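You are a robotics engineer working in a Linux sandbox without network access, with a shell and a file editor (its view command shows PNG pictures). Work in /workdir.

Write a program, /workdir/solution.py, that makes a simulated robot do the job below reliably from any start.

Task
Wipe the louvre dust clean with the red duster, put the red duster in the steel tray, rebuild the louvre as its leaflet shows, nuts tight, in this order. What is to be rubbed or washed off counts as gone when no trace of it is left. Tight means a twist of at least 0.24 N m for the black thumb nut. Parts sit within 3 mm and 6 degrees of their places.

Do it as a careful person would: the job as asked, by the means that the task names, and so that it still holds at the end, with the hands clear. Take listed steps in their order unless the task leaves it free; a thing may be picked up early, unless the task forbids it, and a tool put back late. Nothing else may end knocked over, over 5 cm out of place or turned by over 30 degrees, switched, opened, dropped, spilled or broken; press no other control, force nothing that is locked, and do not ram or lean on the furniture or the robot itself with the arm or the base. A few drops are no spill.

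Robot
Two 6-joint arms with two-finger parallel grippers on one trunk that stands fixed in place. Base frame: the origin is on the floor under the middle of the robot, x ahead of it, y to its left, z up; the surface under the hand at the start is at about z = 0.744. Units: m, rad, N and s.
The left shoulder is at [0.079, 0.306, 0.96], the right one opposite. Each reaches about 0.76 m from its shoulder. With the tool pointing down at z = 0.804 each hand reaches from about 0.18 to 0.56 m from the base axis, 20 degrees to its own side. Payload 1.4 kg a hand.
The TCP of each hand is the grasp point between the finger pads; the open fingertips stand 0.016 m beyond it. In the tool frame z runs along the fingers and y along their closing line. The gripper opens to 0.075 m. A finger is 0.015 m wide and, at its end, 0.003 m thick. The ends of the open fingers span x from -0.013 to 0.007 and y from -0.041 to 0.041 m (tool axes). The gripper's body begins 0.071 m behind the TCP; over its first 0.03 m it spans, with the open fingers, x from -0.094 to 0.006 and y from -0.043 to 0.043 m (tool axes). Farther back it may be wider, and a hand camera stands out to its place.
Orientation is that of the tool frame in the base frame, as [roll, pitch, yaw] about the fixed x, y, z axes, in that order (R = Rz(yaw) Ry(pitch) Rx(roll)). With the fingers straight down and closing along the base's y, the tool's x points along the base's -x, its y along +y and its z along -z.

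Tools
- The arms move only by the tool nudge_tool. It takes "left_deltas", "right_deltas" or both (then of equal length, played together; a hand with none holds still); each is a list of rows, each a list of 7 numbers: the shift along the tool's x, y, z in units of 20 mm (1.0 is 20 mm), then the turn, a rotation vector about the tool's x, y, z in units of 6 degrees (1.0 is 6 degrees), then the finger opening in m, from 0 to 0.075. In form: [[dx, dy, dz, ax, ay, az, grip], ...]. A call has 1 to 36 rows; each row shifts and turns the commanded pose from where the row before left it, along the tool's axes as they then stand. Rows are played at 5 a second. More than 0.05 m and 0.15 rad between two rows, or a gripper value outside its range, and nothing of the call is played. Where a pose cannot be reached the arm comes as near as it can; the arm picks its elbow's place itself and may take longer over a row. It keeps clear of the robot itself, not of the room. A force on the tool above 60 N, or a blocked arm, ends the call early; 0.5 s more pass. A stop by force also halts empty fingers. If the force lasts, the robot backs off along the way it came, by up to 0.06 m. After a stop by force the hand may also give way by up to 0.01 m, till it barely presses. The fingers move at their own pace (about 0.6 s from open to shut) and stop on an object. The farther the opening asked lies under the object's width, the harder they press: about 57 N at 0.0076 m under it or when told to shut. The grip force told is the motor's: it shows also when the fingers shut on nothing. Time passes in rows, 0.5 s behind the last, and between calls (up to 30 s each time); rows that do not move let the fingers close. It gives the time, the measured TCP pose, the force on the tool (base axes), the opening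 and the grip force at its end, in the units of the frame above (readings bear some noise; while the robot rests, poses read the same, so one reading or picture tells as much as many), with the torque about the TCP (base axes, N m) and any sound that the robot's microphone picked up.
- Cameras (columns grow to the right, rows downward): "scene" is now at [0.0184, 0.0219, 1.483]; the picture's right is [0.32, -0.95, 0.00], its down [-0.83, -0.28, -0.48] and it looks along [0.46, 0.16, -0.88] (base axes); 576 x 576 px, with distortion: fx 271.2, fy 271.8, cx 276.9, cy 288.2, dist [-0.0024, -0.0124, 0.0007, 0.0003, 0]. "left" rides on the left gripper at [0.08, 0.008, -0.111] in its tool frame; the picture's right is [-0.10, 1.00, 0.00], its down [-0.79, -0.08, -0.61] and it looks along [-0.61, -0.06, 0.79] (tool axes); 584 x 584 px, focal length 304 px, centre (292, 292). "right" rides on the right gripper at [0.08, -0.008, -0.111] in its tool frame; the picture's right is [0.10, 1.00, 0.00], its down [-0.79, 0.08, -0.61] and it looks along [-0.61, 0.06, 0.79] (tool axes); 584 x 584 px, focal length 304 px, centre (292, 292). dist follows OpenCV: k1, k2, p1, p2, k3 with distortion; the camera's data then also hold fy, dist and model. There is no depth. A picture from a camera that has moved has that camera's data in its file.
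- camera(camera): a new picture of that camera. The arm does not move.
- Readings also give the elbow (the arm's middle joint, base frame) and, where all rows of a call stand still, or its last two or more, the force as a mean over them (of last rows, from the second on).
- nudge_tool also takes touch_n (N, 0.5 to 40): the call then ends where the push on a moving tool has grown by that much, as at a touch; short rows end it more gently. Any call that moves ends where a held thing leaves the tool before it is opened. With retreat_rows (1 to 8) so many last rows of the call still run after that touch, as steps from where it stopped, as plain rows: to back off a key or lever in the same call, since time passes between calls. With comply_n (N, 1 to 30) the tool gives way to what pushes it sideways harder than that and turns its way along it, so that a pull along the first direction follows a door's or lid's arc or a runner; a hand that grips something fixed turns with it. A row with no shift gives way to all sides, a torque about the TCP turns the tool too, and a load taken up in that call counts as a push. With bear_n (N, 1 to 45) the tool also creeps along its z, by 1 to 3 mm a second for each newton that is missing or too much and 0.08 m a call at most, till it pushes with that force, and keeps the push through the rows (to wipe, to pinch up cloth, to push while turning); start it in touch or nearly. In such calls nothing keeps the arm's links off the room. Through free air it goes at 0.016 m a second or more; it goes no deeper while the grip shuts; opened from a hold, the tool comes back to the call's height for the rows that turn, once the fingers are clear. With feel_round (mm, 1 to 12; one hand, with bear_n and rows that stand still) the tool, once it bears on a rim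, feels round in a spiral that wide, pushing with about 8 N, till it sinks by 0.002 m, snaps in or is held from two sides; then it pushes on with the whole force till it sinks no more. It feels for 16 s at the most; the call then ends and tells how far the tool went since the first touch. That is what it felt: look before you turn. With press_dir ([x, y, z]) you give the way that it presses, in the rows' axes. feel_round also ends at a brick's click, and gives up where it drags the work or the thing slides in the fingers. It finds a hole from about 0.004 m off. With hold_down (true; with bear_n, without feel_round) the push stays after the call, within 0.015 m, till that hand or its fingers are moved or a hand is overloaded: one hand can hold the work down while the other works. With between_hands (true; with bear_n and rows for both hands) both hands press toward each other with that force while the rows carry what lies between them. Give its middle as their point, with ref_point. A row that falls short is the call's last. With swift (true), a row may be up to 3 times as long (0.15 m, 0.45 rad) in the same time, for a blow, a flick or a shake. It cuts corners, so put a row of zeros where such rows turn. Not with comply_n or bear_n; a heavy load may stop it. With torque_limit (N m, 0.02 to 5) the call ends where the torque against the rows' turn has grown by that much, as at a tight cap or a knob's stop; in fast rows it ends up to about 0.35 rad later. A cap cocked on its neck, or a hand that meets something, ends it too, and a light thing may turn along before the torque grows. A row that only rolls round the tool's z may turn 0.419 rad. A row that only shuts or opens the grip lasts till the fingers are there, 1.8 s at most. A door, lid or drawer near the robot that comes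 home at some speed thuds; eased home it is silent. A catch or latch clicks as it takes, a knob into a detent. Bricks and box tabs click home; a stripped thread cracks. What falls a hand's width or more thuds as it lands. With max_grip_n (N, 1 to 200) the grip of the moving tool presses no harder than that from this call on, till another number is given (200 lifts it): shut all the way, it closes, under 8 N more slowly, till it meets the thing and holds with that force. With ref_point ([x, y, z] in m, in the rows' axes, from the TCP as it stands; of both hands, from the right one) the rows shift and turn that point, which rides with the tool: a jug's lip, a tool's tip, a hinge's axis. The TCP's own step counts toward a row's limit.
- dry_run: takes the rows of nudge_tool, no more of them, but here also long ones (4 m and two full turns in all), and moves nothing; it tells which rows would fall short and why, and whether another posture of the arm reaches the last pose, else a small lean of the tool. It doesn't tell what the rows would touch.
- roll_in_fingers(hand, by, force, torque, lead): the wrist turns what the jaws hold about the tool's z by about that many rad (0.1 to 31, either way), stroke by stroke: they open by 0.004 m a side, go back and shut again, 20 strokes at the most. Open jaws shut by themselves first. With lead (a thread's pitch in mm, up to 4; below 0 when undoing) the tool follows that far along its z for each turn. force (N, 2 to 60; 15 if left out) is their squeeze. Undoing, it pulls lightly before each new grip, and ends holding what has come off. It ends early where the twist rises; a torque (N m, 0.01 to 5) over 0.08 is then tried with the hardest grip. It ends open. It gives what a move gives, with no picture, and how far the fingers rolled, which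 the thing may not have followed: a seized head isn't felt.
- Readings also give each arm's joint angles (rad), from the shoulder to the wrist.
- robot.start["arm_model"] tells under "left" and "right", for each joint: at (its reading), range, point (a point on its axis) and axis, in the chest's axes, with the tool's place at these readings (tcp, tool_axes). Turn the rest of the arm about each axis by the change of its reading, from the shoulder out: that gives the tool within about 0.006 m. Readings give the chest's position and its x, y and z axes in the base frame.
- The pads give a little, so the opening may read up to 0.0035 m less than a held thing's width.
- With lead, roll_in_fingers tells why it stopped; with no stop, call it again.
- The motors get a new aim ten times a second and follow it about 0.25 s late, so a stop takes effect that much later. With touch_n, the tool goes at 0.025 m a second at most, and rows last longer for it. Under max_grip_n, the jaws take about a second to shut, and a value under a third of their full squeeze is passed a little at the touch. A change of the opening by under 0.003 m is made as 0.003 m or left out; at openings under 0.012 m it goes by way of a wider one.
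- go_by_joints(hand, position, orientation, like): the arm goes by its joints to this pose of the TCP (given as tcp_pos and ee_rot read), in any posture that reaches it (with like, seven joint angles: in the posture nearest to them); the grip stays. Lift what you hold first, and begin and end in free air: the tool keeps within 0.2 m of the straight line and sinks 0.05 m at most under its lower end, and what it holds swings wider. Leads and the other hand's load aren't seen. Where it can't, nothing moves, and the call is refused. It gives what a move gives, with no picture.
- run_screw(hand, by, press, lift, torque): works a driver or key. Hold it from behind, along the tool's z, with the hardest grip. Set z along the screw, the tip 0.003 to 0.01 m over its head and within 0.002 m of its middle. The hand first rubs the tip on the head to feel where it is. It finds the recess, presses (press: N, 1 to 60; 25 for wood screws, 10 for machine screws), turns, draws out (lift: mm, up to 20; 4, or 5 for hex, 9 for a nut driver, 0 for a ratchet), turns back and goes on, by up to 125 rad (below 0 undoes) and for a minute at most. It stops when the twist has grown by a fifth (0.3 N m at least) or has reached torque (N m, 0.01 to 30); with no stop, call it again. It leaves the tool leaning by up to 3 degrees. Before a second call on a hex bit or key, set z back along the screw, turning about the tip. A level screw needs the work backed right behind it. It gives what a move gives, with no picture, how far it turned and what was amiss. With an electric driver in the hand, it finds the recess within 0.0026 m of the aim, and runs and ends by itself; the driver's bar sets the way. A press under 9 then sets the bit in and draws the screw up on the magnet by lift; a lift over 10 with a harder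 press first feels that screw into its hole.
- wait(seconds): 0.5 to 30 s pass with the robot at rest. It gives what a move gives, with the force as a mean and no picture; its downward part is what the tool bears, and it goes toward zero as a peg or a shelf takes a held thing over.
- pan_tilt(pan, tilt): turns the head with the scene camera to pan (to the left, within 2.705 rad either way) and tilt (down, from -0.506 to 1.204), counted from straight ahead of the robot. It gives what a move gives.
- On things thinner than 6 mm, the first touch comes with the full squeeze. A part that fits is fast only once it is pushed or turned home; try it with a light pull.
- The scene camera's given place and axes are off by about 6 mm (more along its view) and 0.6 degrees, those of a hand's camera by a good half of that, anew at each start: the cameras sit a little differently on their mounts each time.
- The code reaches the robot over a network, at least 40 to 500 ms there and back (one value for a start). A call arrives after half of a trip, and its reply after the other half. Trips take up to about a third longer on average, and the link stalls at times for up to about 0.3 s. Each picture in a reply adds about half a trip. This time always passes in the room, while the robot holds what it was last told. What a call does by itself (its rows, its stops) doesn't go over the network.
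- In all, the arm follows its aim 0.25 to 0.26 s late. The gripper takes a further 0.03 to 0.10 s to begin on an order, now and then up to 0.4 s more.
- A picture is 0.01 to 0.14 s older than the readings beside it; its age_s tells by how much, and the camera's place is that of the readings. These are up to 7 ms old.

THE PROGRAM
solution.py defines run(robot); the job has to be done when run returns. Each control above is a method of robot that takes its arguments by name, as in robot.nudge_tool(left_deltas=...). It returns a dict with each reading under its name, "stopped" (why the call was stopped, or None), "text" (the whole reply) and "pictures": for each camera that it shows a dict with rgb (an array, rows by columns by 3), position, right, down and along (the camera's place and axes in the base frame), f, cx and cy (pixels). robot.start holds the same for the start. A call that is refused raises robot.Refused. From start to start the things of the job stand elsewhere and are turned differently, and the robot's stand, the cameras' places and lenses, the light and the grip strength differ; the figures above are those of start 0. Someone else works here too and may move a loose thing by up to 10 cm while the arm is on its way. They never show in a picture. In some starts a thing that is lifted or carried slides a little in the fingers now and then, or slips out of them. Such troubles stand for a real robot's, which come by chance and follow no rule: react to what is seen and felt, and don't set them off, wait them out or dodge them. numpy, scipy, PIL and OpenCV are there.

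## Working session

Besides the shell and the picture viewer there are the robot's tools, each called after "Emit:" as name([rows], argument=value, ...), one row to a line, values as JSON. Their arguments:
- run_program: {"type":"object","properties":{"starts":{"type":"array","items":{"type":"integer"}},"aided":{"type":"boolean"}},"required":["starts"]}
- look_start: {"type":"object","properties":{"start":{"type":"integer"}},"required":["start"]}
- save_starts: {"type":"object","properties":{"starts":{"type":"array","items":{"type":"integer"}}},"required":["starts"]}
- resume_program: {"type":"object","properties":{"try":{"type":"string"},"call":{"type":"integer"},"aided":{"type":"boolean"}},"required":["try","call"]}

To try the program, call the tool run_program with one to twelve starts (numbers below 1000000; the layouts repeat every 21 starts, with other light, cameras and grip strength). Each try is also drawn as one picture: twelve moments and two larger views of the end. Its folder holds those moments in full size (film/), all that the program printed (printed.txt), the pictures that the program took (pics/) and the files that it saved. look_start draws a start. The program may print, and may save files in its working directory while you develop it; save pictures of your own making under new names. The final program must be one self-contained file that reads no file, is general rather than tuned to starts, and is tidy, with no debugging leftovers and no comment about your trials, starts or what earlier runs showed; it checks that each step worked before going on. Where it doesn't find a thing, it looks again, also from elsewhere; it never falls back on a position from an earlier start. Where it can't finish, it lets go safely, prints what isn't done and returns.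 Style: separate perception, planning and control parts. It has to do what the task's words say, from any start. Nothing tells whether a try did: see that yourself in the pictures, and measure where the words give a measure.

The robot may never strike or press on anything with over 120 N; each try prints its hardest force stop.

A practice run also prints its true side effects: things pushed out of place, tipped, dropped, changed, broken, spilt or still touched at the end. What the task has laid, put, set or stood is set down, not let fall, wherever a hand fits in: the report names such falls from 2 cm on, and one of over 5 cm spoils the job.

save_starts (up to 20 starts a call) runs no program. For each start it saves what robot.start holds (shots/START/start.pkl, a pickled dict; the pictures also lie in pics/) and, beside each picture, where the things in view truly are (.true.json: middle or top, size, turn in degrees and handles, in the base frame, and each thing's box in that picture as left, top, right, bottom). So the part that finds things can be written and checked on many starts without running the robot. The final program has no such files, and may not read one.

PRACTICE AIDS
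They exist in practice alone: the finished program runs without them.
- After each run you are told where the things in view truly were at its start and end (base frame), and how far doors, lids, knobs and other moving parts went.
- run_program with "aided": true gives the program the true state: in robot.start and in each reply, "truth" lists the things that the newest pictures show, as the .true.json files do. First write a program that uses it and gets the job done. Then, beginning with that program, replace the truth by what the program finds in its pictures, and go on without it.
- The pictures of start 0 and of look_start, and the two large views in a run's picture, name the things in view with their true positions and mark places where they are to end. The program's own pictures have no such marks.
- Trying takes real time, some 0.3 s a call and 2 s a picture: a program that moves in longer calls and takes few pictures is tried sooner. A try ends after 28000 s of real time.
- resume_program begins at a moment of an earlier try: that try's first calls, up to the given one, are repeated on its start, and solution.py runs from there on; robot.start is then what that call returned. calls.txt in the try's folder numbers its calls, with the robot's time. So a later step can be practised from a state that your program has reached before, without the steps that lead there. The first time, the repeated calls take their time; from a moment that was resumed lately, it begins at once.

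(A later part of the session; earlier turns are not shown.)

```bash
cd /workdir && mkdir -p keep && cp -r src keep/src_057 && cat src/50_finding.py
```

```text
# ======================================================================================================
# Perception: finding things
# ======================================================================================================

BARE_FRAME = np.array([(u, v, 0) for u in range(-60, 61, 10) for v in (-158, -150, 150, 158)]
                      + [(u, v, 0) for u in (107, 113) for v in range(-150, 151, 10)]) * MM
BARE_TABLE = np.array([(u, v, -36) for u in (-135, -40, 0, 40, 225) for v in range(-110, 111, 10)]) * MM
WORK_AREA = (-0.22, 0.64, -0.72, 0.72)


def find_frame(picture):
    """The frame's pose in the base frame from a scene picture, or None."""
    view = TopView(picture, 0.744 - TABLE, (0.1, 0.8, -0.6, 0.8), 0.005)
    whiteness = picture.rgb.min(2)
    whiteness = np.clip(whiteness / np.percentile(view.read(whiteness)[view.seen], 95), 0, 1)
    rails = [(-103, -75, -165, 165), (75, 119, -165, 165), (-103, 158, -165, -132), (-103, 158, 132, 165)]
    places = view.matches(whiteness, rails, [(-130, 185, -190, 190)], span(45, 3) * DEG, 0.1, (20, 20), 4)
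    fits = [Fit(picture, FRAME, place, spread((0.6, 0.6, 2), (6, 6, 10))) for place in places]
    best = max(fits, key=lambda fit: fit.matched, default=None)
    return best.place if best and best.matched > 0.6 * best.total else None


def white_in(picture, screens):
    """The colour of the frame's top in this picture, or None if too little of it shows."""
    points = BARE_FRAME[picture.shows(BARE_FRAME, screens)]
    if len(points) < 12:
        return None
    colours = picture.read(picture.raw, picture.project(points))
    white = np.median(colours[colours.sum(1) >= np.median(colours.sum(1))], 0)
    return white / white.mean() if 60 < white.max() < 248 else None


def opened(mask, cells):
    return cv2.morphologyEx(mask.astype(np.uint8), cv2.MORPH_OPEN, np.ones((cells, cells), np.uint8)) > 0


def closed(mask, cells):
    return cv2.morphologyEx(mask.astype(np.uint8), cv2.MORPH_CLOSE, np.ones((cells, cells), np.uint8)) > 0


def largest_patch(mask):
    labels, count = ndimage.label(mask)
    return labels == np.bincount(labels[mask]).argmax() if count else mask


def find_furniture(picture):
    """The table's extent, and blocks for the leaflet that leans on it behind the frame."""
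    view = TopView(picture, TABLE, WORK_AREA, 0.004)
    hue = cv2.GaussianBlur(view.read(hue_of(picture)), (0, 0), 1)
    own_hue = np.median(picture.read(hue_of(picture), picture.project(BARE_TABLE[picture.shows(BARE_TABLE, FRAME_BLOCKS)])), 0)
    green = norm(hue - own_hue) < 0.42 * norm(own_hue)
    cells = view.points[opened(green & (view.points[..., 0] > -0.1), 5)]
    table = np.array([-0.16, np.percentile(cells[:, 0], 99.9), *np.percentile(cells[:, 1], [0.05, 99.95])])
    light = picture.tone("light")
    return table, find_leaflet(picture, light > 1.25 * np.median(view.read(light)[green]), max(table[1], 0.4))


def find_leaflet(picture, bright, far_edge):
    """A block for the leaflet, in a list that is empty if no leaflet is seen."""
    view = TopView(picture, TABLE, (0.19, far_edge, -0.6, 0.6), 0.008)
    feet = view.matches(bright, [(0, 140, -215, 215)], [(-40, 140, -270, 270)], span(30, 3) * DEG, 0.25, (60, 60), 2)
    fits = [Fit(picture, LEAFLET, foot @ LEAFLET_LEAN, spread((0.2, 2, 2), (10, 15, 1)), foot) for foot in feet]
    return [Box(fit.place @ pose([0.15, 0, 0.004]), (0.31, 0.445, 0.2)) for fit in sorted(fits, key=lambda fit: -fit.matched)[:1]]


class Search:
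    """How one kind of part is looked for: by its colour in a top view first, then by its edges."""

    def __init__(self, part, colour, least, level, count, step, border, yaws, leans=(0,)):
        self.part, self.colour, self.least, self.level, self.count = part, colour, least, level * MM, count
        self.step, self.yaws, self.leans = step * MM, yaws * DEG, leans
        length, width = part.size[:2] / 2 / MM
        self.inside = [(-length, length, -width, width)]
        self.around = [(-length - border, length + border, -width - border, width + border)]
        self.apart = (1.6 * length, max(1.6 * width, 12))

    def overlap(self, place, other):
        return (np.abs(place_of(inv(place) @ other)[:2]) < np.array(self.apart) * MM).all()

    def rough_places(self, picture, area, most, screens=FRAME_BLOCKS):
        view = TopView(picture, self.level, area, 4 * self.step)
        if not view.seen.any():
            return []
        cells, reach = view.points[view.seen][:, :2], self.part.size[0] / 4 + 0.01
        low, high = np.maximum(cells.min(0) - reach, area[::2]), np.minimum(cells.max(0) + reach, area[1::2])
        view = TopView(picture, self.level, np.c_[low, high].ravel(), self.step, screens)
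        return view.matches(picture.tone(self.colour), self.inside, self.around, self.yaws, self.least, self.apart, most)

    def fit(self, picture, place):
        """The part fitted near a rough place. In a close view a long part has to show an end."""
        fit = Fit(picture, self.part, place, spread((0.1, 0.1, 1.2), (2 + 25 * self.part.size[0], 2 + self.step / MM / 2, 1)))
        if fit.share < 0.25 or norm(picture.eye - place_of(place)) > 0.5:
            return fit
        results = []
        for lean in self.leans:
            doubt = spread((len(self.leans) / 2, 0.1, 0.5), (0.5, 1.5, 0.7))
            place = Fit(picture, self.part, fit.place @ pose(rotation=rot_about(0, lean * DEG)), doubt).place
            place, plainness = by_ends([picture], self.part, place, self.part.tones + ["off table"], self.part.size[0] / 5)
            results.append((Fit(picture, self.part, place, doubt / 4), plainness))
        fit, plainness = max(results, key=lambda result: result[0].share + result[1])
        return fit if plainness > 0.5 else None

    def fits(self, picture, area):
        """All such parts within an area, the plainest first."""
        fits, found = filter(None, (self.fit(picture, place) for place in self.rough_places(picture, area, self.count + 4))), []
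        for fit in sorted(filter(self.holds, fits), key=lambda fit: -fit.matched):
            if not any(self.overlap(other.place, fit.place) for other in found):
                found.append(fit)
        return found[:self.count]

    def holds(self, fit):
        """Whether a fit shows enough of the part's edges, its colour all along it and the table round it."""
        if fit.seen < 0.35 * fit.total or fit.share < 0.5:
            return False
        if not len(self.part.stand):
            ring = along_edges(ring_of(rectangle(*self.around[0])), 3 * MM)[0] - self.part.size[2] * UP
            green = fit.picture.share_of("table", apply(fit.place, ring))
            if green is not None and green < 0.4:
                return False
        points = apply(fit.place, self.part.top())
        shares = [fit.picture.share_of(self.colour, piece) for piece in np.split(points, 4)]
        shares = [share for share in shares if share is not None]
        return len(shares) > 1 and np.mean(shares) > self.least and min(shares) > 0.25 * np.mean(shares)


class NutSearch(Search):
    def fit(self, picture, place):
        """The nut fitted near a rough place. A shadow is as dark as a nut, but it keeps the table's hue."""
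        for doubt in (5, 2):
            fit = Fit(picture, NUT, place, spread(0.1, (doubt, doubt, 1)))
            place = fit.place
        green = picture.share_of("table", apply(place, NUT.top()))
        return fit if green is not None and green < 0.15 + 0.6 * norm(picture.eye - place_of(place)) else None


SEARCHES = {search.part: search for search in (
    Search(STRIP, "blue", 0.3, level=-18, count=2, step=4, border=14, yaws=span(40, 2)),
    Search(VANE, "beige", 0.1, level=-2.5, count=9, step=2, border=6, yaws=span(30, 1.5), leans=(0, -18, 18)),
    Search(BAR, "grey", 0.25, level=-20, count=1, step=3, border=22, yaws=90 + span(60, 2)),
    NutSearch(NUT, "black", 0.25, level=-23, count=6, step=2, border=12, yaws=np.zeros(1)))}


def find_tray(picture, area):
    """The tray's pose, or None. Of all that has its size, it alone is smooth inside, or else holds the duster."""
    view = TopView(picture, TABLE + 0.012, area, 0.004)
    length, width = TRAY.size[:2] / 2 / MM
    roughness = norm(np.dstack(np.gradient(np.log(cv2.GaussianBlur(view.read(picture.tone("light")), (0, 0), 0.7) + 10))))
    roughness[ndimage.binary_dilation(view.read(picture.tone("red")) > 0.5, iterations=2)] = 0
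    for place in view.matches(picture.tone("steel") + 0.7 * picture.tone("red"), [(-length, length, -width, width)],
                              [(-length - 16, length + 16, -width - 16, width + 16)], span(88, 4) * DEG, 0.3, (100, 100), 4):
        floor = (np.abs(apply(inv(place), view.points)[..., :2]) < 0.3 * TRAY.size[:2]).all(-1)
        steel = picture.share_of("steel", view.points[TRAY.box(place).distance(view.points) < 0.001])
        if view.seen[floor].sum() * view.step ** 2 > 0.22 * TRAY.size[:2].prod() and np.median(roughness[floor & view.seen]) < 0.04 and steel and steel > 0.15:
            return raised(place, TABLE + TRAY.size[2] - view.z)
    return None


def find_duster(picture, area):
    """The points of the table that the duster covers and how far each lies from its hem, or None."""
    view = TopView(picture, TABLE + 0.015, area, 0.004)
    red = largest_patch(closed(opened((view.read(picture.tone("red")) > 0.5) & view.seen, 3), 5))
    if red.sum() * view.step ** 2 < 0.004:
        return None
    return view.points[red], ndimage.distance_transform_edt(ndimage.binary_fill_holes(red))[red] * view.step


BAND = np.stack(grid(np.arange(123, 151, 1.5), np.arange(-102, 103, 1.5), [0]), -1) * MM
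BAND = BAND[np.abs(BAND[:, 1]) < 0.085 + 0.7 * (BAND[:, 0] - 0.119)]


def dust_in(picture):
    """For each point of the blue band: whether it is seen steeply and lit well enough to judge it, and whether it is dusty."""
    pixels = picture.project(BAND)
    near_duster = cv2.dilate(opened(picture.tone("red") > 0.3, 3).astype(np.float32), np.ones((15, 15)))
    steep = picture.eye[2] > 0.6 * norm(picture.eye - BAND)
    light = picture.read(picture.tone("light"), pixels) / np.percentile(picture.tone("light"), 97)
    seen = picture.shows(BAND) & steep & (light > 0.22) & (picture.read(near_duster, pixels) == 0)
    if seen.sum() < 60:
        return seen & False, seen & False
    tan = picture.read(cv2.GaussianBlur(-hue_of(picture).sum(2), (0, 0), 1.5), pixels)
    return seen, seen & (light > 0.32) & (light < 0.8) & (tan > np.clip(np.percentile(tan[seen], 40) + 0.2, -0.26, -0.12))


def on_table(place):
    """Whether a nut at this place lies flat on the table."""
    return place[2, 3] < TABLE + NUT.size[2] + 0.005


class Thing:
    """A part and where it was last seen. It is astray if it lies neither in its seat nor as loose parts are laid out."""

    def __init__(self, part, place, fitted=False, astray=False):
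        self.part, self.place, self.fitted, self.astray = part, place, fitted, astray
        self.stand = [] if fitted or astray else part.stand_under(place)

    def box(self, margin=0.0):
        return self.part.box(self.place, margin)

    def moved(self, way):
        return Thing(self.part, shifted(self.place, way))

    def is_same_as(self, other):
        search = SEARCHES.get(self.part)
        return search is None or search.count == 1 or search.overlap(self.place, other.place)


class Cloth(Thing):
    def __init__(self, points, hem_distances):
        super().__init__(DUSTER, pose([*points.mean(0)[:2], TABLE + DUSTER.size[2]]))
        self.points, self.hem_distances = points, hem_distances

    def moved(self, way):
        return Cloth(self.points + way, self.hem_distances)

    def lies_in(self, tray, share):
        local = apply(inv(tray.place), self.points)[:, :2]
        return (np.abs(local) < TRAY.size[:2] / 2 + 0.008).all(1).mean() > share and norm(local.mean(0)) < 0.035


def upright(part, place):
    """The pose that a leaning part takes when it is set upright."""
    foot = apply(place, [-0.7 * part.size[2] * UP])[0]
    return flat_pose(foot[0], foot[1], place[2, 3], yaw_of(place))


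def things_in(picture, part, area):
    if part is DUSTER:
        cloth = find_duster(picture, area)
        return [] if cloth is None else [Cloth(*cloth)]
    if part is TRAY:
        place = find_tray(picture, area)
        return [] if place is None else [Thing(TRAY, place)]
    return [Thing(part, upright(part, fit.place)) for fit in SEARCHES[part].fits(picture, area)]


def ends_of(part, place):
    return apply(place, np.outer([-0.5, 0.5], [part.size[0], 0, 0]))


def coincide(part, place, other):
    local = ends_of(part, inv(other) @ place)
    return abs(local[:, 0].mean()) < 0.5 * part.size[0] and (abs(local[:, 1].mean()) if part is NUT else np.abs(local[:, 1]).max()) < 0.016


def fit_to_views(pictures, part, place, doubt, **options):
    """One pose that suits several pictures, and the share of the part's edges that they show there."""
    for picture in pictures:
        fit = Fit(picture, part, place, doubt, **options)
        place, doubt = fit.place, np.linalg.inv(np.linalg.inv(doubt) + fit.information / 4) + spread(0.05, 0.15)
    fits = [Fit(picture, part, place, spread((0.3, 0.1, 0.1), 0.3), **options) for picture in pictures]
    return place, np.mean([fit.share if fit.seen > 0.15 * fit.total else 0.3 for fit in fits])


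def seated_place(pictures, part, goal, misfits, tones, screens):
    """Where a part is seen that should be in its seat, or None. Either end may have missed by one of the misfits."""
    results = []
    for near, far in itertools.product(np.vstack([np.zeros(3), *misfits]), repeat=2):
        _, yaw, pitch = (far - near) / part.size[0]
        if min(near[2], far[2]) > 0.015 or (part is NUT and pitch):
            continue
        missed = near.any() or far.any()
        place = goal @ pose((near + far) / 2, rot_about(2, yaw) @ rot_about(1, -pitch))
        doubt = spread((0.5, min(0.003 / part.size[0] / DEG, 1), 0.25 + 0.5 * missed), (0.7 + 2 * missed, 0.5 + missed, 2))
        place, share = fit_to_views(pictures, part, place, doubt, screens=FRAME_CORE + screens, tones=tones)
        results.append((share - 0.06 * missed, place))
    share, place = max(results, key=lambda result: result[0])
    coloured = part is not STRIP or any((picture.share_of("blue", apply(place, part.top())) or 0) > 0.2 for picture in pictures)
    return place if share > 0.3 and coloured else None


def held_place(picture, part, place, pads, tones):
    """Where a part is seen in the fingers, or None. It may have slid, and a wide part shows if it has pivoted too."""
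    if part is NUT:
        fit = Fit(picture, NUT, place, spread((0.3, 0.7, 0.1), (2.5, 0.4, 0.7)), tones=tones)
        return fit.place if fit.share > 0.45 + 45 * norm(fit.motion[3:]) else None
    results = []
    for pitch in (0, 4, -4, 8, -8):
        doubt = spread((0.3, 1.5 if pitch else 0.7, 0.1), (0.8, 0.4, 0.7))
        fit = Fit(picture, part, pads @ pose(rotation=rot_about(1, pitch * DEG)) @ inv(pads) @ place, doubt, tones=tones)
        guess, plainness = by_ends([picture], part, fit.place, tones, 0.04)
        has_end = picture.shows(ends_of(part, np.array([fit.place, guess])[:1 + (plainness > 0.45)])).any()
        fit = Fit(picture, part, guess if has_end else fit.place, doubt / 2, tones=tones)
        results.append((fit.share + 0.3 * plainness - 0.04 * abs(pitch), fit, plainness))
        if results[0][1].share > 0.7 or part is not STRIP:
            break
    _, fit, plainness = max(results, key=lambda result: result[0])
    lacks_end = plainness < 0.2 and picture.shows(ends_of(part, fit.place)).any()
    return fit.place if fit.share > 0.42 and not lacks_end else None
```

```bash
cd /workdir && cat src/55_strays.py; head -40 src/10_geometry.py
```

```text
def laid(part, a, b, roll):
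    """The places at which a long part's middle line runs through pairs of points."""
    yaw, rise = np.arctan2((b - a)[:, 1], (b - a)[:, 0]), np.arcsin((b - a)[:, 2] / norm(b - a))
    return pose((a + b) / 2, rot_about(2, yaw) @ rot_about(1, -rise) @ rot_about(0, roll)) @ pose(part.size[2] / 2 * UP)


def rolled(part, place, angle):
    """The place of a part that is rolled over on the spot by a multiple of a right angle."""
    result = place @ pose(-part.size[2] / 2 * UP, rot_about(0, angle)) @ pose(part.size[2] / 2 * UP)
    return raised(result, (np.abs(result[2, 1:3]) - np.abs(place[2, 1:3])) @ part.size[1:] / 2)


def notches_agree(picture, place):
    """How much more a tie bar at this place shows of the vanes' spacing along its lower half than along its upper half."""
    rim, tangents = along_edges(ring_of(rectangle(-5, 5, -16, 0)), 1.5 * MM)
    lines = np.roll(rim, 1, 1)[:, None] + np.outer(np.arange(-125, 126, 2) * MM, [1, 0, 0])
    ray = apply(inv(place), [picture.eye])[0, 1:]
    facing = np.maximum(np.cross(tangents, UP)[:, :2] @ ray / norm(ray), 0)
    light = np.log(picture.read(picture.tone("light"), picture.project(apply(place, lines))) + 10).reshape(len(rim), len(SLOTS), -1)
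    whole = picture.shows(apply(place, lines)).reshape(light.shape).all((0, 2))
    if whole.sum() < 3:
        return 0
    ripple = soft(np.median(light[:, whole] - light[:, whole].mean(2, keepdims=True), 1).std(1), 0.015, 0.06)
    lower, upper = ((ripple * facing)[half].sum() / (facing[half].sum() + 0.3) for half in (rim[:, 1] < -0.008, rim[:, 1] >= -0.008))
    return lower - upper


class Hunt:
    """Looks for a part in several pictures of one place, however it may have come to rest on what stands there."""

    TONES = {BAR: ["not green", "dark", "light"], STRIP: ["bluish", "off table"], NUT: ["dark", "off table", "yellow"]}
    CONVINCING = {BAR: 1.45, STRIP: 1.0, NUT: 0.56}
    LEVELS = np.arange(TABLE, 0.036, 0.0025)
    CELL, REACH = 0.002, 0.5

    def __init__(self, pictures, part, middle, blocks):
        self.pictures, self.part, self.middle, self.tones = pictures, part, middle[:2], self.TONES[part]
        self.relief = np.full((int(2 * self.REACH / self.CELL),) * 2, TABLE, np.float32)
        for corners in sorted((block.corners() for block in blocks), key=lambda corners: corners[:, 2].max()):
            cv2.fillConvexPoly(self.relief, cv2.convexHull(self.cells(corners).round().astype(np.int32)), corners[:, 2].max())

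    def cells(self, points):
        return (points[..., :2] - self.middle + self.REACH) / self.CELL

    def misfit(self, points, reach):
        """How deep points lie in what stands there, and how far above all that stands within reach of them."""
        lowest, highest = cv2.erode(self.relief, np.ones((5, 5))), cv2.dilate(self.relief, np.ones((int(2 * reach / self.CELL),) * 2))
        return Picture.read(lowest, self.cells(points), TABLE) - points[..., 2], points[..., 2] - Picture.read(highest, self.cells(points), TABLE)

    def ridges(self, picture, roll):
        """Pairs of pixels between which a stretch of a long part may lie."""
        yaws, along, aside = grid(span(89, 2) * DEG, span(0.16, self.part.size[0] / 4), span(0.2, 0.003))
        axes = rot_about(2, yaws)
        middles = np.r_[self.middle, -0.012] + along[:, None] * axes[..., 0] + aside[:, None] * axes[..., 1]
        ends = middles[:, None] + np.array([[-0.35], [0.35]]) * self.part.size[0] * axes[:, None, :, 0]
        ends = ends[picture.shows(middles) | (np.arange(len(ends)) == 0)]
        scores = sides_of(picture, self.part, laid(self.part, ends[:, 0], ends[:, 1], roll), span(0.35, 0.05), self.tones, 2)[0].mean(1)
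        for _ in range(16):
            if scores.max() > 0.12:
                a, b = ends[scores.argmax()]
                scores[np.abs(np.cross(ends - a, b - a)[..., 2]).max(1) < 0.012 * norm(b - a)] = 0
                a, b = (end + np.outer(shifts, np.cross(UP, b - a)) for end, shifts in zip((a, b), grid(*[span(0.02, 0.004)] * 2)))
                best = sides_of(picture, self.part, laid(self.part, a, b, roll), span(0.35, 0.025), self.tones, 1.2)[0].mean(1).argmax()
                yield picture.project(np.array([a[best], b[best]]))

    def at_rest(self, picture, pixels, roll):
        """The resting place along a ridge on which all pictures agree best, after a figure for how well they do."""
        a, b = (picture.on_levels(pixel, levels) for pixel, levels in zip(pixels, grid(self.LEVELS, self.LEVELS)))
        places, stations = laid(self.part, a, b, roll), span(0.9, 0.025)
        plain, shown = np.mean([sides_of(view, self.part, places, stations, self.tones) for view in self.pictures], 0)
        width, height = np.abs(rot_about(0, roll) @ self.part.size)[1:]
        keel = apply(places, np.c_[stations, 0 * stations, 0 * stations - 0.5] * self.part.size) - height / 2 * UP
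        gains, sunk, aloft = (np.lib.stride_tricks.sliding_window_view(values, 41, 1) for values in (plain - 0.15 * shown, *self.misfit(keel, width / 2 + 0.003)))
        unrest = np.maximum(sunk[..., 1:-1].max(2), np.maximum(aloft[..., :22].min(2), aloft[..., 19:].min(2)))
        scores = 1.5 * gains.mean(2) - (plain - 0.15 * shown).sum(1, keepdims=True) / 82 - 0.35 * soft(unrest, 0.001, 0.012)
        best, shift = np.unravel_index(scores.argmax(), scores.shape)
        return scores.max(), places[best] @ pose([stations[shift + 20] * self.part.size[0], 0, 0])

    def fitted(self, place, doubt=spread((1, 0.2, 0.4), (0.6, 1, 0.6))):
        return fit_to_views(self.pictures, self.part, place, doubt, screens=FRAME_CORE, tones=self.tones)

    def long_parts(self):
        options = [self.at_rest(picture, pixels, roll) for picture in self.pictures
                   for roll in ([0] if self.part is STRIP else [0, np.pi / 2]) for pixels in self.ridges(picture, roll)]
        for score, place in sorted(options, key=lambda option: -option[0] - self.right_way_up(option[1])[0])[:10]:
            place, plainness = by_ends(self.pictures, self.part, self.fitted(place)[0], self.tones[:2], 0.06 * self.part.size[0])
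            agreement, place = self.right_way_up(place)
            place, share = self.fitted(place)
            yield score + share + 0.3 * plainness + agreement - self.CONVINCING[self.part], place

    def right_way_up(self, place):
        """Only the tie bar's sides differ. Tells how well the best of them agrees, and the place that goes with it."""
        if self.part is not BAR:
            return 0, place
        places = [rolled(BAR, place, quarter * np.pi / 2) for quarter in range(4)]
        agreements = [np.mean([notches_agree(picture, place) for picture in self.pictures]) for place in places]
        return max(agreements), places[np.argmax(agreements)]

    def nuts(self):
        for picture in self.pictures:
            for rough in SEARCHES[NUT].rough_places(picture, np.add.outer(self.middle, [-0.15, 0.15]).ravel(), 20, ()):
                tops = picture.on_levels(picture.project(place_of(rough)), self.LEVELS + NUT.size[2])
                for top in tops[np.abs(self.misfit(tops - NUT.size[2] * UP, 0.008)[1]) < 0.0013]:
                    place = self.fitted(pose(top), spread(0.1, (3, 3, 1)))[0]
                    yield np.sort([self.roundness(view, place) for view in self.pictures])[-2:].mean() - self.CONVINCING[NUT], place

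    def roundness(self, picture, place):
        """How plainly a black nut stands out all round at this place."""
        points, tangents = NUT.outline(apply(inv(place), [picture.eye])[0])
        rim = apply(place, points)
        plain = picture.agreement(picture.project(rim), picture.normals(rim, tangents), self.tones, 1.5) * picture.shows(rim, FRAME_CORE)
        return np.mean(plain ** 4) * soft(picture.share_of("black", apply(place, NUT.top())) or 0, 0.1, 0.3)

    def places(self):
        """All convincing places, the best first."""
        options = sorted(self.nuts() if self.part is NUT else self.long_parts(), key=lambda option: -option[0])
        return [place for merit, place in options if merit > 0]
"""Wipes the cooler louvre, puts the duster in the tray and rebuilds the louvre as its leaflet shows.

All places are kept in the louvre's own axes: u away from the robot, v to its left and z up from the
top of the frame, with the origin in the middle of the opening. Poses are 4 x 4 matrices.
"""
import copy
import itertools

import cv2
import numpy as np
from scipy import ndimage
from scipy.spatial.transform import Rotation

# ======================================================================================================
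# Geometry
# ======================================================================================================

DEG = np.pi / 180
UP = np.array([0.0, 0.0, 1.0])


def rot(vector):
    vector = np.asarray(vector, float)
    return Rotation.from_rotvec(vector.reshape(-1, 3)).as_matrix().reshape(vector.shape + (3,))


def rot_about(axis, angle):
    return rot(np.multiply.outer(angle, np.eye(3)[axis]))


def rotvec(matrix):
    return Rotation.from_matrix(matrix.reshape(-1, 3, 3)).as_rotvec().reshape(matrix.shape[:-1])


def pose(position=(0, 0, 0), rotation=np.eye(3)):
    position = np.asarray(position, float)
    result = np.zeros(np.broadcast_shapes(position.shape[:-1], rotation.shape[:-2]) + (4, 4))
    result[..., :3, :3], result[..., :3, 3], result[..., 3, 3] = rotation, position, 1
    return result
```

```bash
cd /workdir && cat > /tmp/e.py <<'E'
import sys;sys.path.insert(0,'/workdir/dev')
from ed import *
sub('50',('WORK_AREA = (-0.22, 0.64, -0.72, 0.72)\n','WORK_AREA = (-0.22, 0.64, -0.72, 0.72)\nROUGH_TABLE_HEIGHT = 0.744\n'),('TopView(picture, 0.744 - TABLE,','TopView(picture, ROUGH_TABLE_HEIGHT - TABLE,'))
sub('55',('''

def laid(part, a, b, roll):''','''

# ======================================================================================================
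# Perception: finding parts that have gone astray
# ======================================================================================================


def laid(part, a, b, roll):'''))
E
python /tmp/e.py; ls v keep | head -80; ls *.md *.txt 2>/dev/null
```

```text
keep:
017_start0
017_start13
019_start0
019_start13
019_start4
019_start9
020_start1
020_start10
020_start12
020_start13
020_start2
020_start3
020_start4
020_start5
020_start6
020_start7
020_start8
020_start9
022_start14
022_start15
022_start16
022_start17
022_start18
022_start24
022_start25
022_start26
022_start27
022_start28
022_start30
022_start31
023_start42
023_start43
023_start44
023_start45
023_start50
023_start51
023_start52
023_start53
023_start56
023_start57
023_start60
023_start61
026_start63
026_start64
026_start65
026_start67
026_start68
026_start69
026_start70
026_start72
026_start74
026_start78
026_start79
026_start80
027_start46
027_start47
027_start48
027_start49
027_start54
027_start58
027_start59
027_start76
027_start84
027_start97
031_start100
031_start101
031_start34
031_start46
031_start47
031_start49
031_start54
031_start55
031_start58
031_start59
031_start76
031_start97
032_start105
032_start106
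032_start107
log.txt
```

View /workdir/runs/057_start179/film.png

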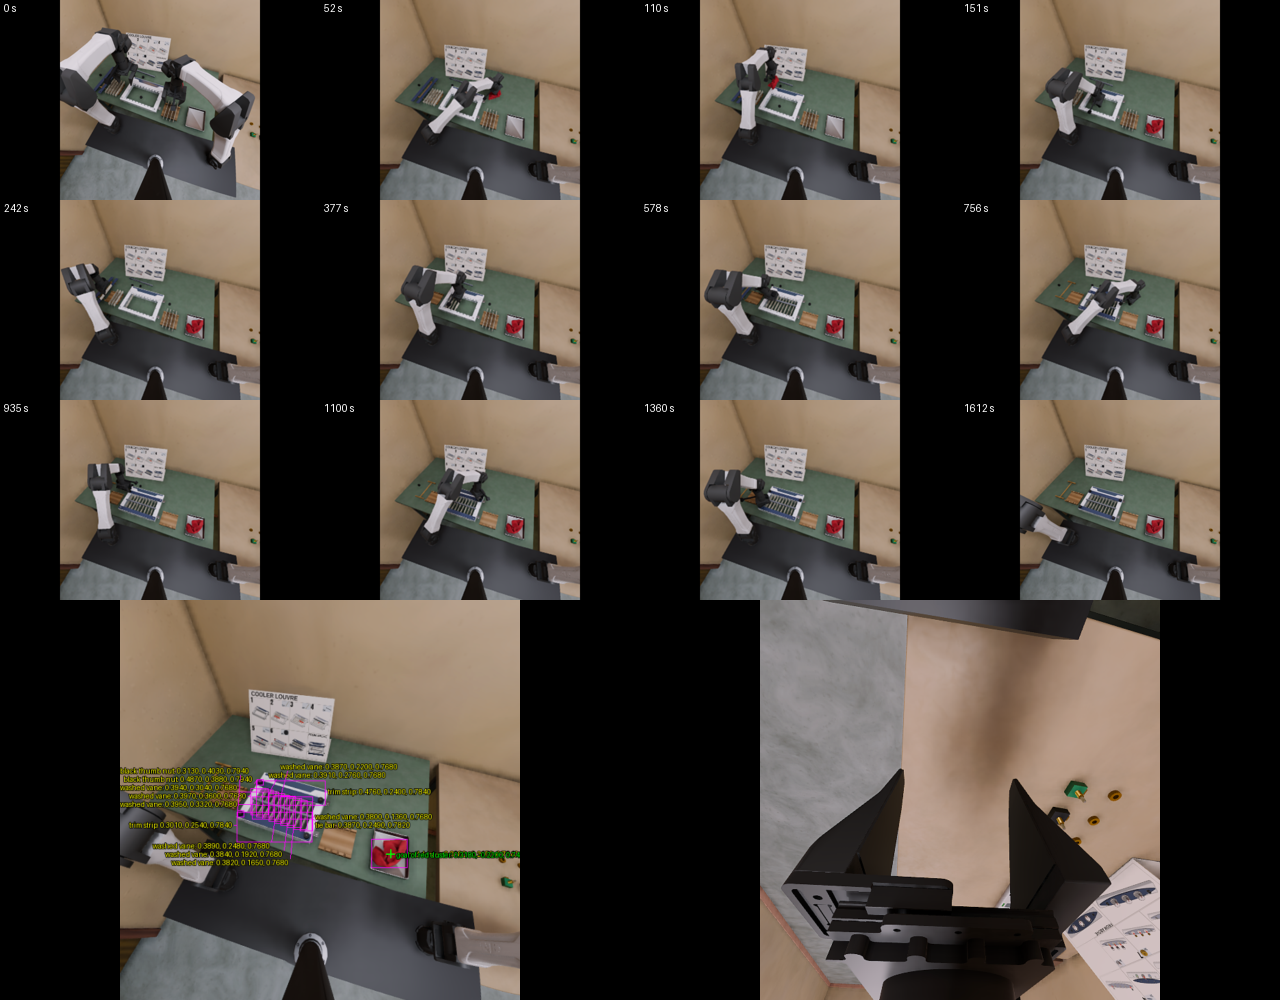

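```bash
cd /workdir; ls v; ls runs | head -20
```

```text
a.png
b.png
c.png
h63.0.png
h63.1.png
h63.2.png
h63.3.png
h64.0.png
h64.1.png
h64.2.png
h64.3.png
h65.0.png
h65.1.png
h65.2.png
h65.3.png
h67.0.png
h67.1.png
h67.2.png
h67.3.png
h68.0.png
h68.1.png
h68.2.png
h68.3.png
h69.0.png
h69.1.png
h69.2.png
h69.3.png
h70.0.png
h70.1.png
h70.2.png
h70.3.png
h72.0.png
h72.1.png
h72.2.png
h72.3.png
h74.0.png
h74.1.png
h74.2.png
h74.3.png
h78.0.png
h78.1.png
h78.2.png
h78.3.png
h79.0.png
h79.1.png
h79.2.png
h79.3.png
h80.0.png
h80.1.png
h80.2.png
h80.3.png
left.png
right.png
scene.png
002_start1
003_start0
004_start15
005_start0
006_start13
007_start4
007_start5
008_start4
008_start5
009_start0
010_start0
011_start0
012_start0
013_start0
014_start0
015_start0
016_start4
016_start5
017_start0
017_start13
```

```bash
cd /workdir/dev && cat > t83.py <<'E'
from dv import *
best=[]
for d in sorted(glob.glob('/workdir/runs/057_start*')):
    run=d.split('/')[-1];D=data(run)
    if not D['leaflet']: continue
    m,h=D['leaflet'][0]
    C=apply(m,np.array([(x,y,0) for x,y in ((.15,.21),(.15,-.21),(-.15,-.21),(-.15,.21))]))
    for r in D['pics']:
        if r['cam']=='scene': continue
        l=apply(inv(r['camera']),C)
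        if (l[:,2]<0.03).any(): continue
        px=l[:,:2]/l[:,2:]*304+292
        if (px<-20).any() or (px>604).any(): continue
        best.append((cv2.contourArea(px.astype(np.float32)),run,r['n'],px))
best.sort(key=lambda b:-b[0]);print([(round(b[0]),b[1],b[2]) for b in best[:5]])
E
python t83.py; ls ../runs/002_start1 ../runs/003_start0 ../runs/004_start15 ../runs/003_start0/pics 2>/dev/null | head -60
```

```text
[(94571, '057_start182', 610), (86488, '057_start187', 15), (85802, '057_start189', 706), (83020, '057_start187', 39), (81634, '057_start177', 43)]
../runs/002_start1:
pics

../runs/003_start0:
calls.txt
film.png
printed.txt
snap01_left.pkl
snap02_left.pkl
snap03_left.pkl
snap04_left.pkl
snap05_left.pkl
snap06_left.pkl
snap07_left.pkl
snap08_left.pkl
snap09_left.pkl
snap10_left.pkl
snap11_left.pkl
snap12_left.pkl
snap13_left.pkl
snap14_left.pkl
snap15_left.pkl
snap16_scene.pkl
solution.py

../runs/004_start15:
calls.txt
film.png
printed.txt
snap001_scene.pkl
snap002_left.pkl
snap003_left.pkl
snap004_left.pkl
snap005_left.pkl
snap006_left.pkl
snap007_left.pkl
snap008_left.pkl
snap009_left.pkl
snap010_left.pkl
snap011_left.pkl
snap012_left.pkl
snap013_left.pkl
snap014_left.pkl
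snap015_left.pkl
snap016_left.pkl
snap017_left.pkl
snap018_left.pkl
snap019_left.pkl
snap020_left.pkl
snap021_left.pkl
snap022_left.pkl
snap023_left.pkl
snap024_left.pkl
snap025_left.pkl
snap026_left.pkl
snap027_left.pkl
snap028_left.pkl
snap029_left.pkl
snap030_left.pkl
snap031_left.pkl
```

```bash
cd /workdir/dev && cat > t84.py <<'E'
from dv import *
out=[]
for run,n in (('057_start182',610),('057_start187',15)):
    D=data(run);m,h=D['leaflet'][0];r=[r for r in D['pics'] if r['n']==n][0];p=getpic(run,r)
    X,Y=np.meshgrid(np.arange(.155,-.155,-.00035),np.arange(.225,-.225,-.00035),indexing='ij')
    px=p.project(apply(m,np.c_[X.ravel(),Y.ravel(),np.full(X.size,h[2]-0.004)])).reshape(*X.shape,2).astype(np.float32)
    out.append(cv2.remap(np.clip(p.raw,0,255).astype(np.uint8),px[...,0],px[...,1],cv2.INTER_CUBIC))
Image.fromarray(np.vstack(out)).save('/workdir/v/a.png')
E
python t84.py; grep "pic " ../runs/057_start187/log.txt | tail -4 | cut -c1-80
```

```text
[703] pic left [-126.2 -163.4   83.8] yaw -75.3 tilt 7.8 roll -0.7 frame (64, 69
[706] pic left [ -90.3 -148.6   88.2] yaw -32.1 tilt 0.0 roll -0.3 frame (105, 1
[750] pic left [-49.4 -56.1  87.6] yaw -31.6 tilt 7.8 roll 0.3 frame (174, 205) 
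[753] pic left [-132.1 -236.1   88.3] yaw -31.5 tilt 7.8 roll -0.3 frame (101, 1
```

View /workdir/v/a.png

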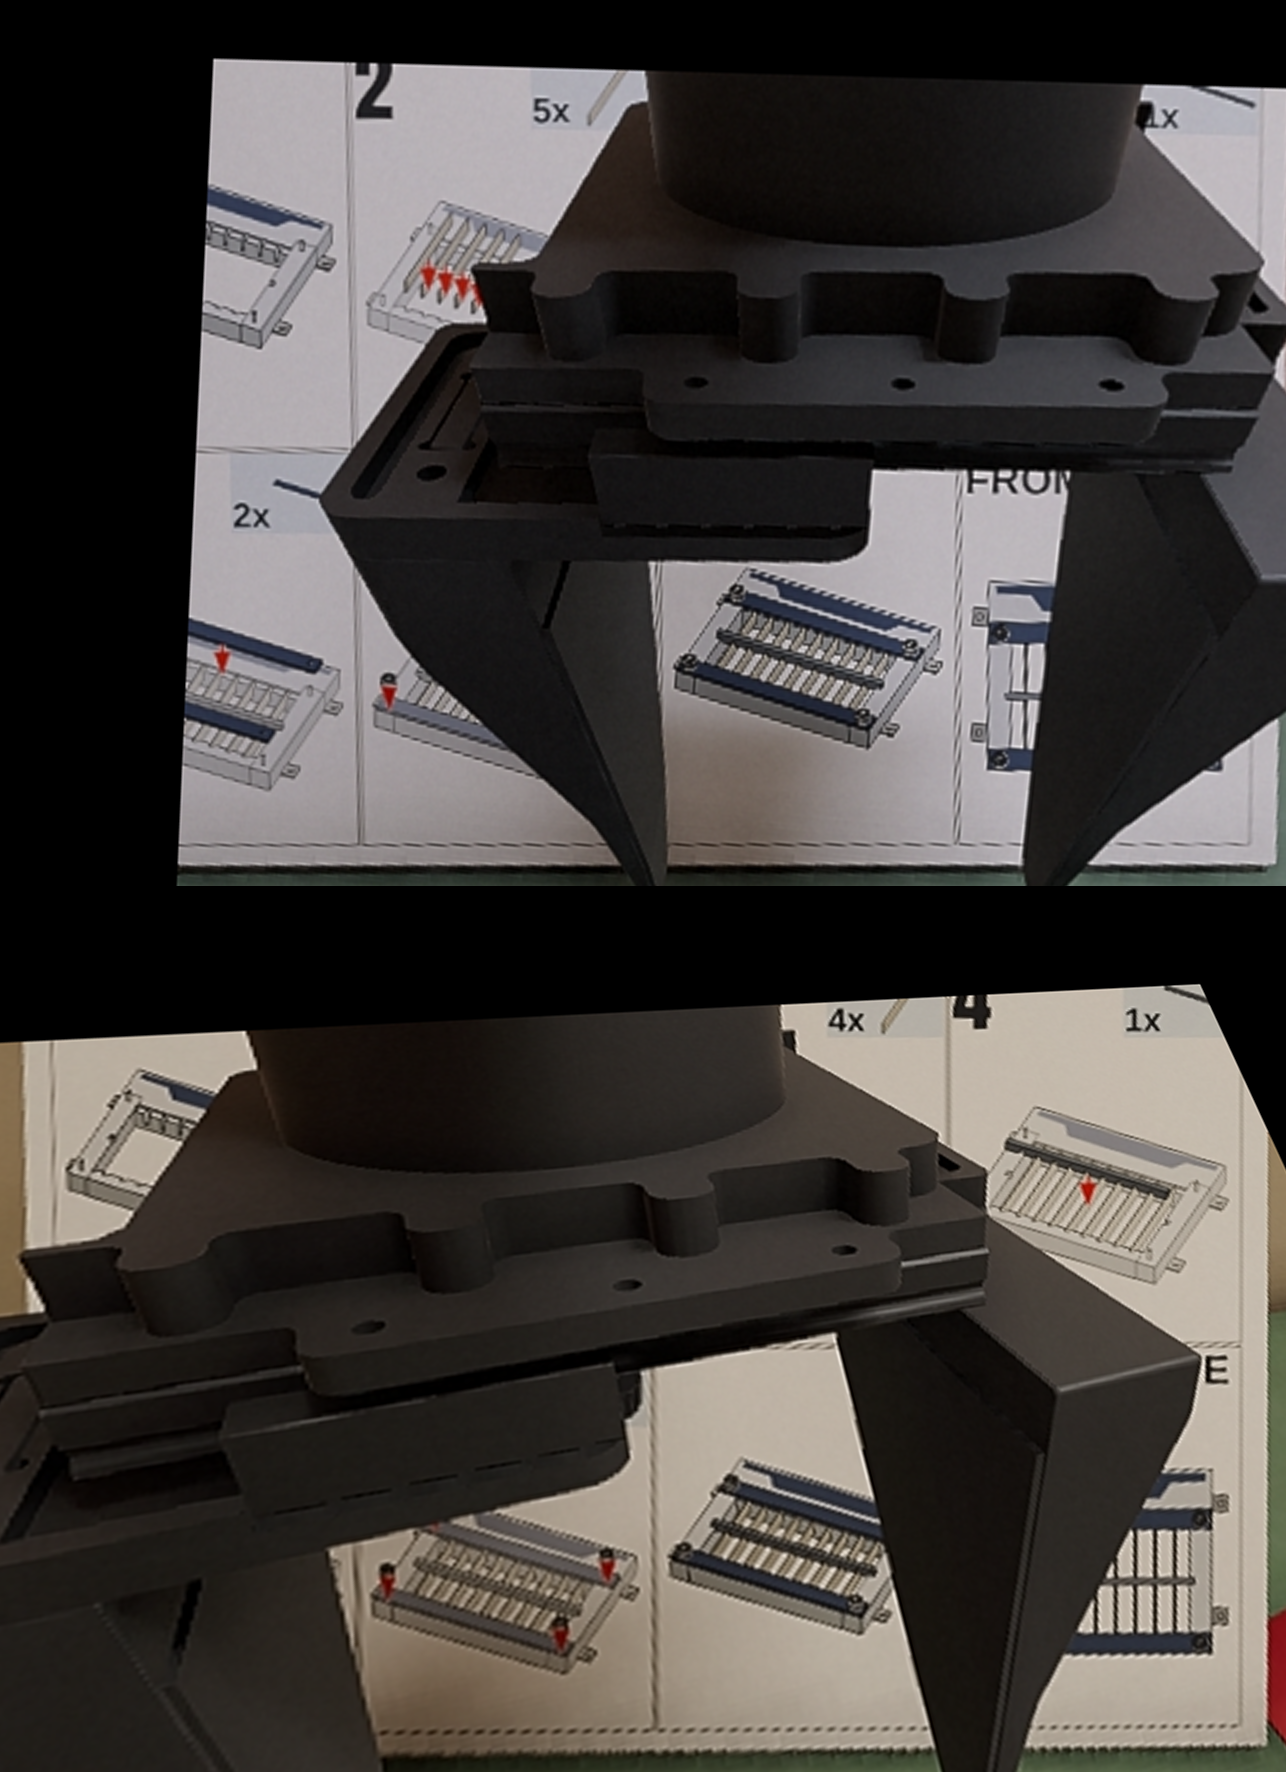

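```bash
cd /workdir && sed -n "$(grep -n 'class NutDriver' src/85_handling.py | cut -d: -f1),$(grep -n 'class Wiper' src/85_handling.py | cut -d: -f1)p" src/85_handling.py; cat dev/build.py; ./nt 057 | tail -8
```

```text
class NutDriver:
    """Turns a nut down its stud stroke by stroke. The light grip slips before it could harm the thread."""

    RUNNING_GRIP, TIGHTENING_GRIP = 20, 50
    SEATED, TIGHT = 0.14, 0.45
    ROW_TURN = 0.25

    def __init__(self, workplace, nut):
        self.turning = min((Turning(workplace.room, arm, nut) for arm in workplace.arms),
                           key=lambda turning: turning.cost + 0.4 * turning.arm.parked)
        if np.isinf(self.turning.cost):
            raise Trouble("no hand can turn the nut")
        self.arm, self.yaw = self.turning.arm, (self.turning.first + self.turning.last) / 2
        workplace.use(self.arm)
        workplace.travel(self.arm, raised(self.turning.tools(self.yaw), HOVER), grip=Hand.OPEN)
        workplace.picture(self.arm)
        self.arm.glide(raised(self.turning.tools(self.yaw), 0.025), Turning.OPENING, step=0.008)
        self.arm.settle(raised(self.turning.tools(self.yaw), 0.025), 0.002)
        self.arm.press(self.turning.tools(self.yaw))

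    def sweep(self, start, end):
        return np.linspace(start, end, int(abs(end - start) / self.ROW_TURN) + 2)[1:]

    def offset(self):
        return norm(self.arm.miss(self.turning.tools(self.yaw))[3:] * [1, 1, 0.5])

    def has_nut(self):
        return abs(self.arm.opening - NUT.size[1]) < 0.003 and self.offset() < 0.008

    def turn(self, yaw, grip, **options):
        """Sets the fingers and goes round to a yaw. Tells whether it got there."""
        yaws = np.r_[self.yaw, self.sweep(self.yaw, yaw)]
        joints = np.vstack([self.arm.aimed_joints, self.arm.led(self.turning.tools(yaws))[1:]])
        arrived = self.arm.play(joints, grip, may_stop=True, swift=self.turning.upright, **options)
        self.yaw = min(yaws, key=lambda yaw: norm(self.arm.miss(self.turning.tools(yaw))[:3]))
        return arrived

    def stroke(self, start, end, force):
        """Opens, goes round to the start, shuts and turns to the end. Tells whether the nut held back."""
        self.turn(start, Turning.OPENING)
        if self.offset() > 0.0035:
            self.arm.anchor()
        return not self.turn(end, 0, max_grip_n=force) or self.arm.moment[2] > self.SEATED

    def tighten(self):
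        """Turns on in small steps with a firm grip. Tells whether the nut stood the twist that makes it tight."""
        start = min(self.turning.first, (self.turning.first + self.turning.last) / 2 + 0.35)
        self.stroke(start, start, self.TIGHTENING_GRIP)
        for _ in range(7):
            yaws = np.linspace(self.yaw, self.yaw - 0.11, 4)[1:]
            self.arm.play(self.arm.led(self.turning.tools(yaws)), may_stop=True)
            self.yaw = yaws[-1]
            if self.arm.moment[2] > self.TIGHT or not self.has_nut():
                return self.has_nut()
        return False

    def run_down(self):
        first, last = self.turning.first, self.turning.last
        strokes = range(int(9 * 2 * np.pi / (first - last)))
        tight = any(self.stroke(first, last, self.RUNNING_GRIP) and self.tighten() for _ in strokes) or self.tighten()
        self.arm.let_go(Turning.OPENING, may_stop=True)
        self.arm.glide(raised(self.arm.tool, 0.04), Turning.OPENING, step=0.008)
        return tight


# ======================================================================================================
# Control: working with the duster
# ======================================================================================================


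class Wiper:
"""build.py [devfile ...]: concatenates src/*.py (and dev files) into solution.py; lib.py always gets src alone."""
import glob,sys
src=''.join(open(f).read() for f in sorted(glob.glob('/workdir/src/*.py')))
open('/workdir/dev/lib.py','w').write(src)
if sys.argv[1:]!=['lib']:
    open('/workdir/solution.py','w').write(src+''.join('\n\n'+(open('/workdir/dev/'+f).read() if f.endswith('.py') else f+'\n') for f in sys.argv[1:]))
182  p1 6.2t T46o4o4o4 z0.4  p8 6.2t T47o4 z0.5  p5 6.7t T54 z0.2  p1 6.2t T59o4 z1.
183  p4 6.2t T48 z-0.1  p21NO  p4 6.7t T60 z0.2  p3 6.4t T46o4 z-0.4  p1 7.1t T58o5o5 z0.1
184  p1 6.2t T68 z0.6  p1 6.2t T59o4 z0.7  p1 6.2t T51 z0.4  p4 6.2t T51 z0.5
185  p1 6.2t T59o4 z0.3  p1 6.2t T56o4 z0.5  p1 6.2t T46o4o4 z0.2  p8 6.2t T51o5 z0.2
186  p1 6.7t T61 z0.2  p1 8.9t T53 z0.5  p1 8.7t T58 z0.1  p1 6.2t T58 z0.8
187  p1 6.2t T48o4 z0.4  p1 6.2t T48 z0.3  p7 6.2t T52 z0.3  p3 7.8t T59 z2.
189  p5 6.2t T62o5o4 z-0.1  p4 6.2t T53o5 z0.1  p2 6.2t T53o4o4o4o4 z-0.1  p8NO  p7 8.9t T63o4o4o4o4 z-0.2
190  p1 6.7t T50o5 z0.2  p1 7.1t T62o4 z0.1  p1 6.2t T56 z0.1  p2 6.2t T59 z0.5
```

```bash
cd /workdir && cat > /tmp/e.py <<'E'
import sys;sys.path.insert(0,'/workdir/dev')
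from ed import *
sub('85',('''    def run_down(self):
''','''    def run_down(self):
        """Gives the twist at which the nut stands tight, or None."""
'''),('''        self.arm.let_go(Turning.OPENING, may_stop=True)
        self.arm.glide(raised(self.arm.tool, 0.04), Turning.OPENING, step=0.008)
        return tight
''','''        torque = self.arm.moment[2]
        self.arm.let_go(Turning.OPENING, may_stop=True)
        self.arm.glide(raised(self.arm.tool, 0.04), Turning.OPENING, step=0.008)
        return torque if tight else None
'''))
sub('90',('''        tight = driver.run_down()
        if not (self.fitter.sits_right(*self.at_seat, part, goal) and tight):
            raise Trouble("the nut has not come down tight")
''','''        torque = driver.run_down()
        if not self.fitter.sits_right(*self.at_seat, part, goal) or torque is None:
            raise Trouble("the nut has not come down tight")
        print(f"A nut is down and tight at {torque:.2f} N m.")
'''),('''            print("Not begun: " + ", ".join(step[0] for step in self.steps) + ".")
''','''            print("Not begun: " + ", ".join(step[0] for step in self.steps) + ".")
        elif not failed:
            print("The job is done.")
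'''))
E
python /tmp/e.py; python dev/build.py && python -c "import ast;ast.parse(open('/workdir/solution.py').read())" && wc solution.py && grep -n "print(\|open(\|truth\|pickle" solution.py | cut -c1-150
```

```text
  2875  17517 152457 solution.py
2820:        print(f"A nut is down and tight at {torque:.2f} N m.")
2865:                print(f"Not done: {step[0]}, as {problem}.")
2869:            print("Not begun: " + ", ".join(step[0] for step in self.steps) + ".")
2871:            print("The job is done.")
```

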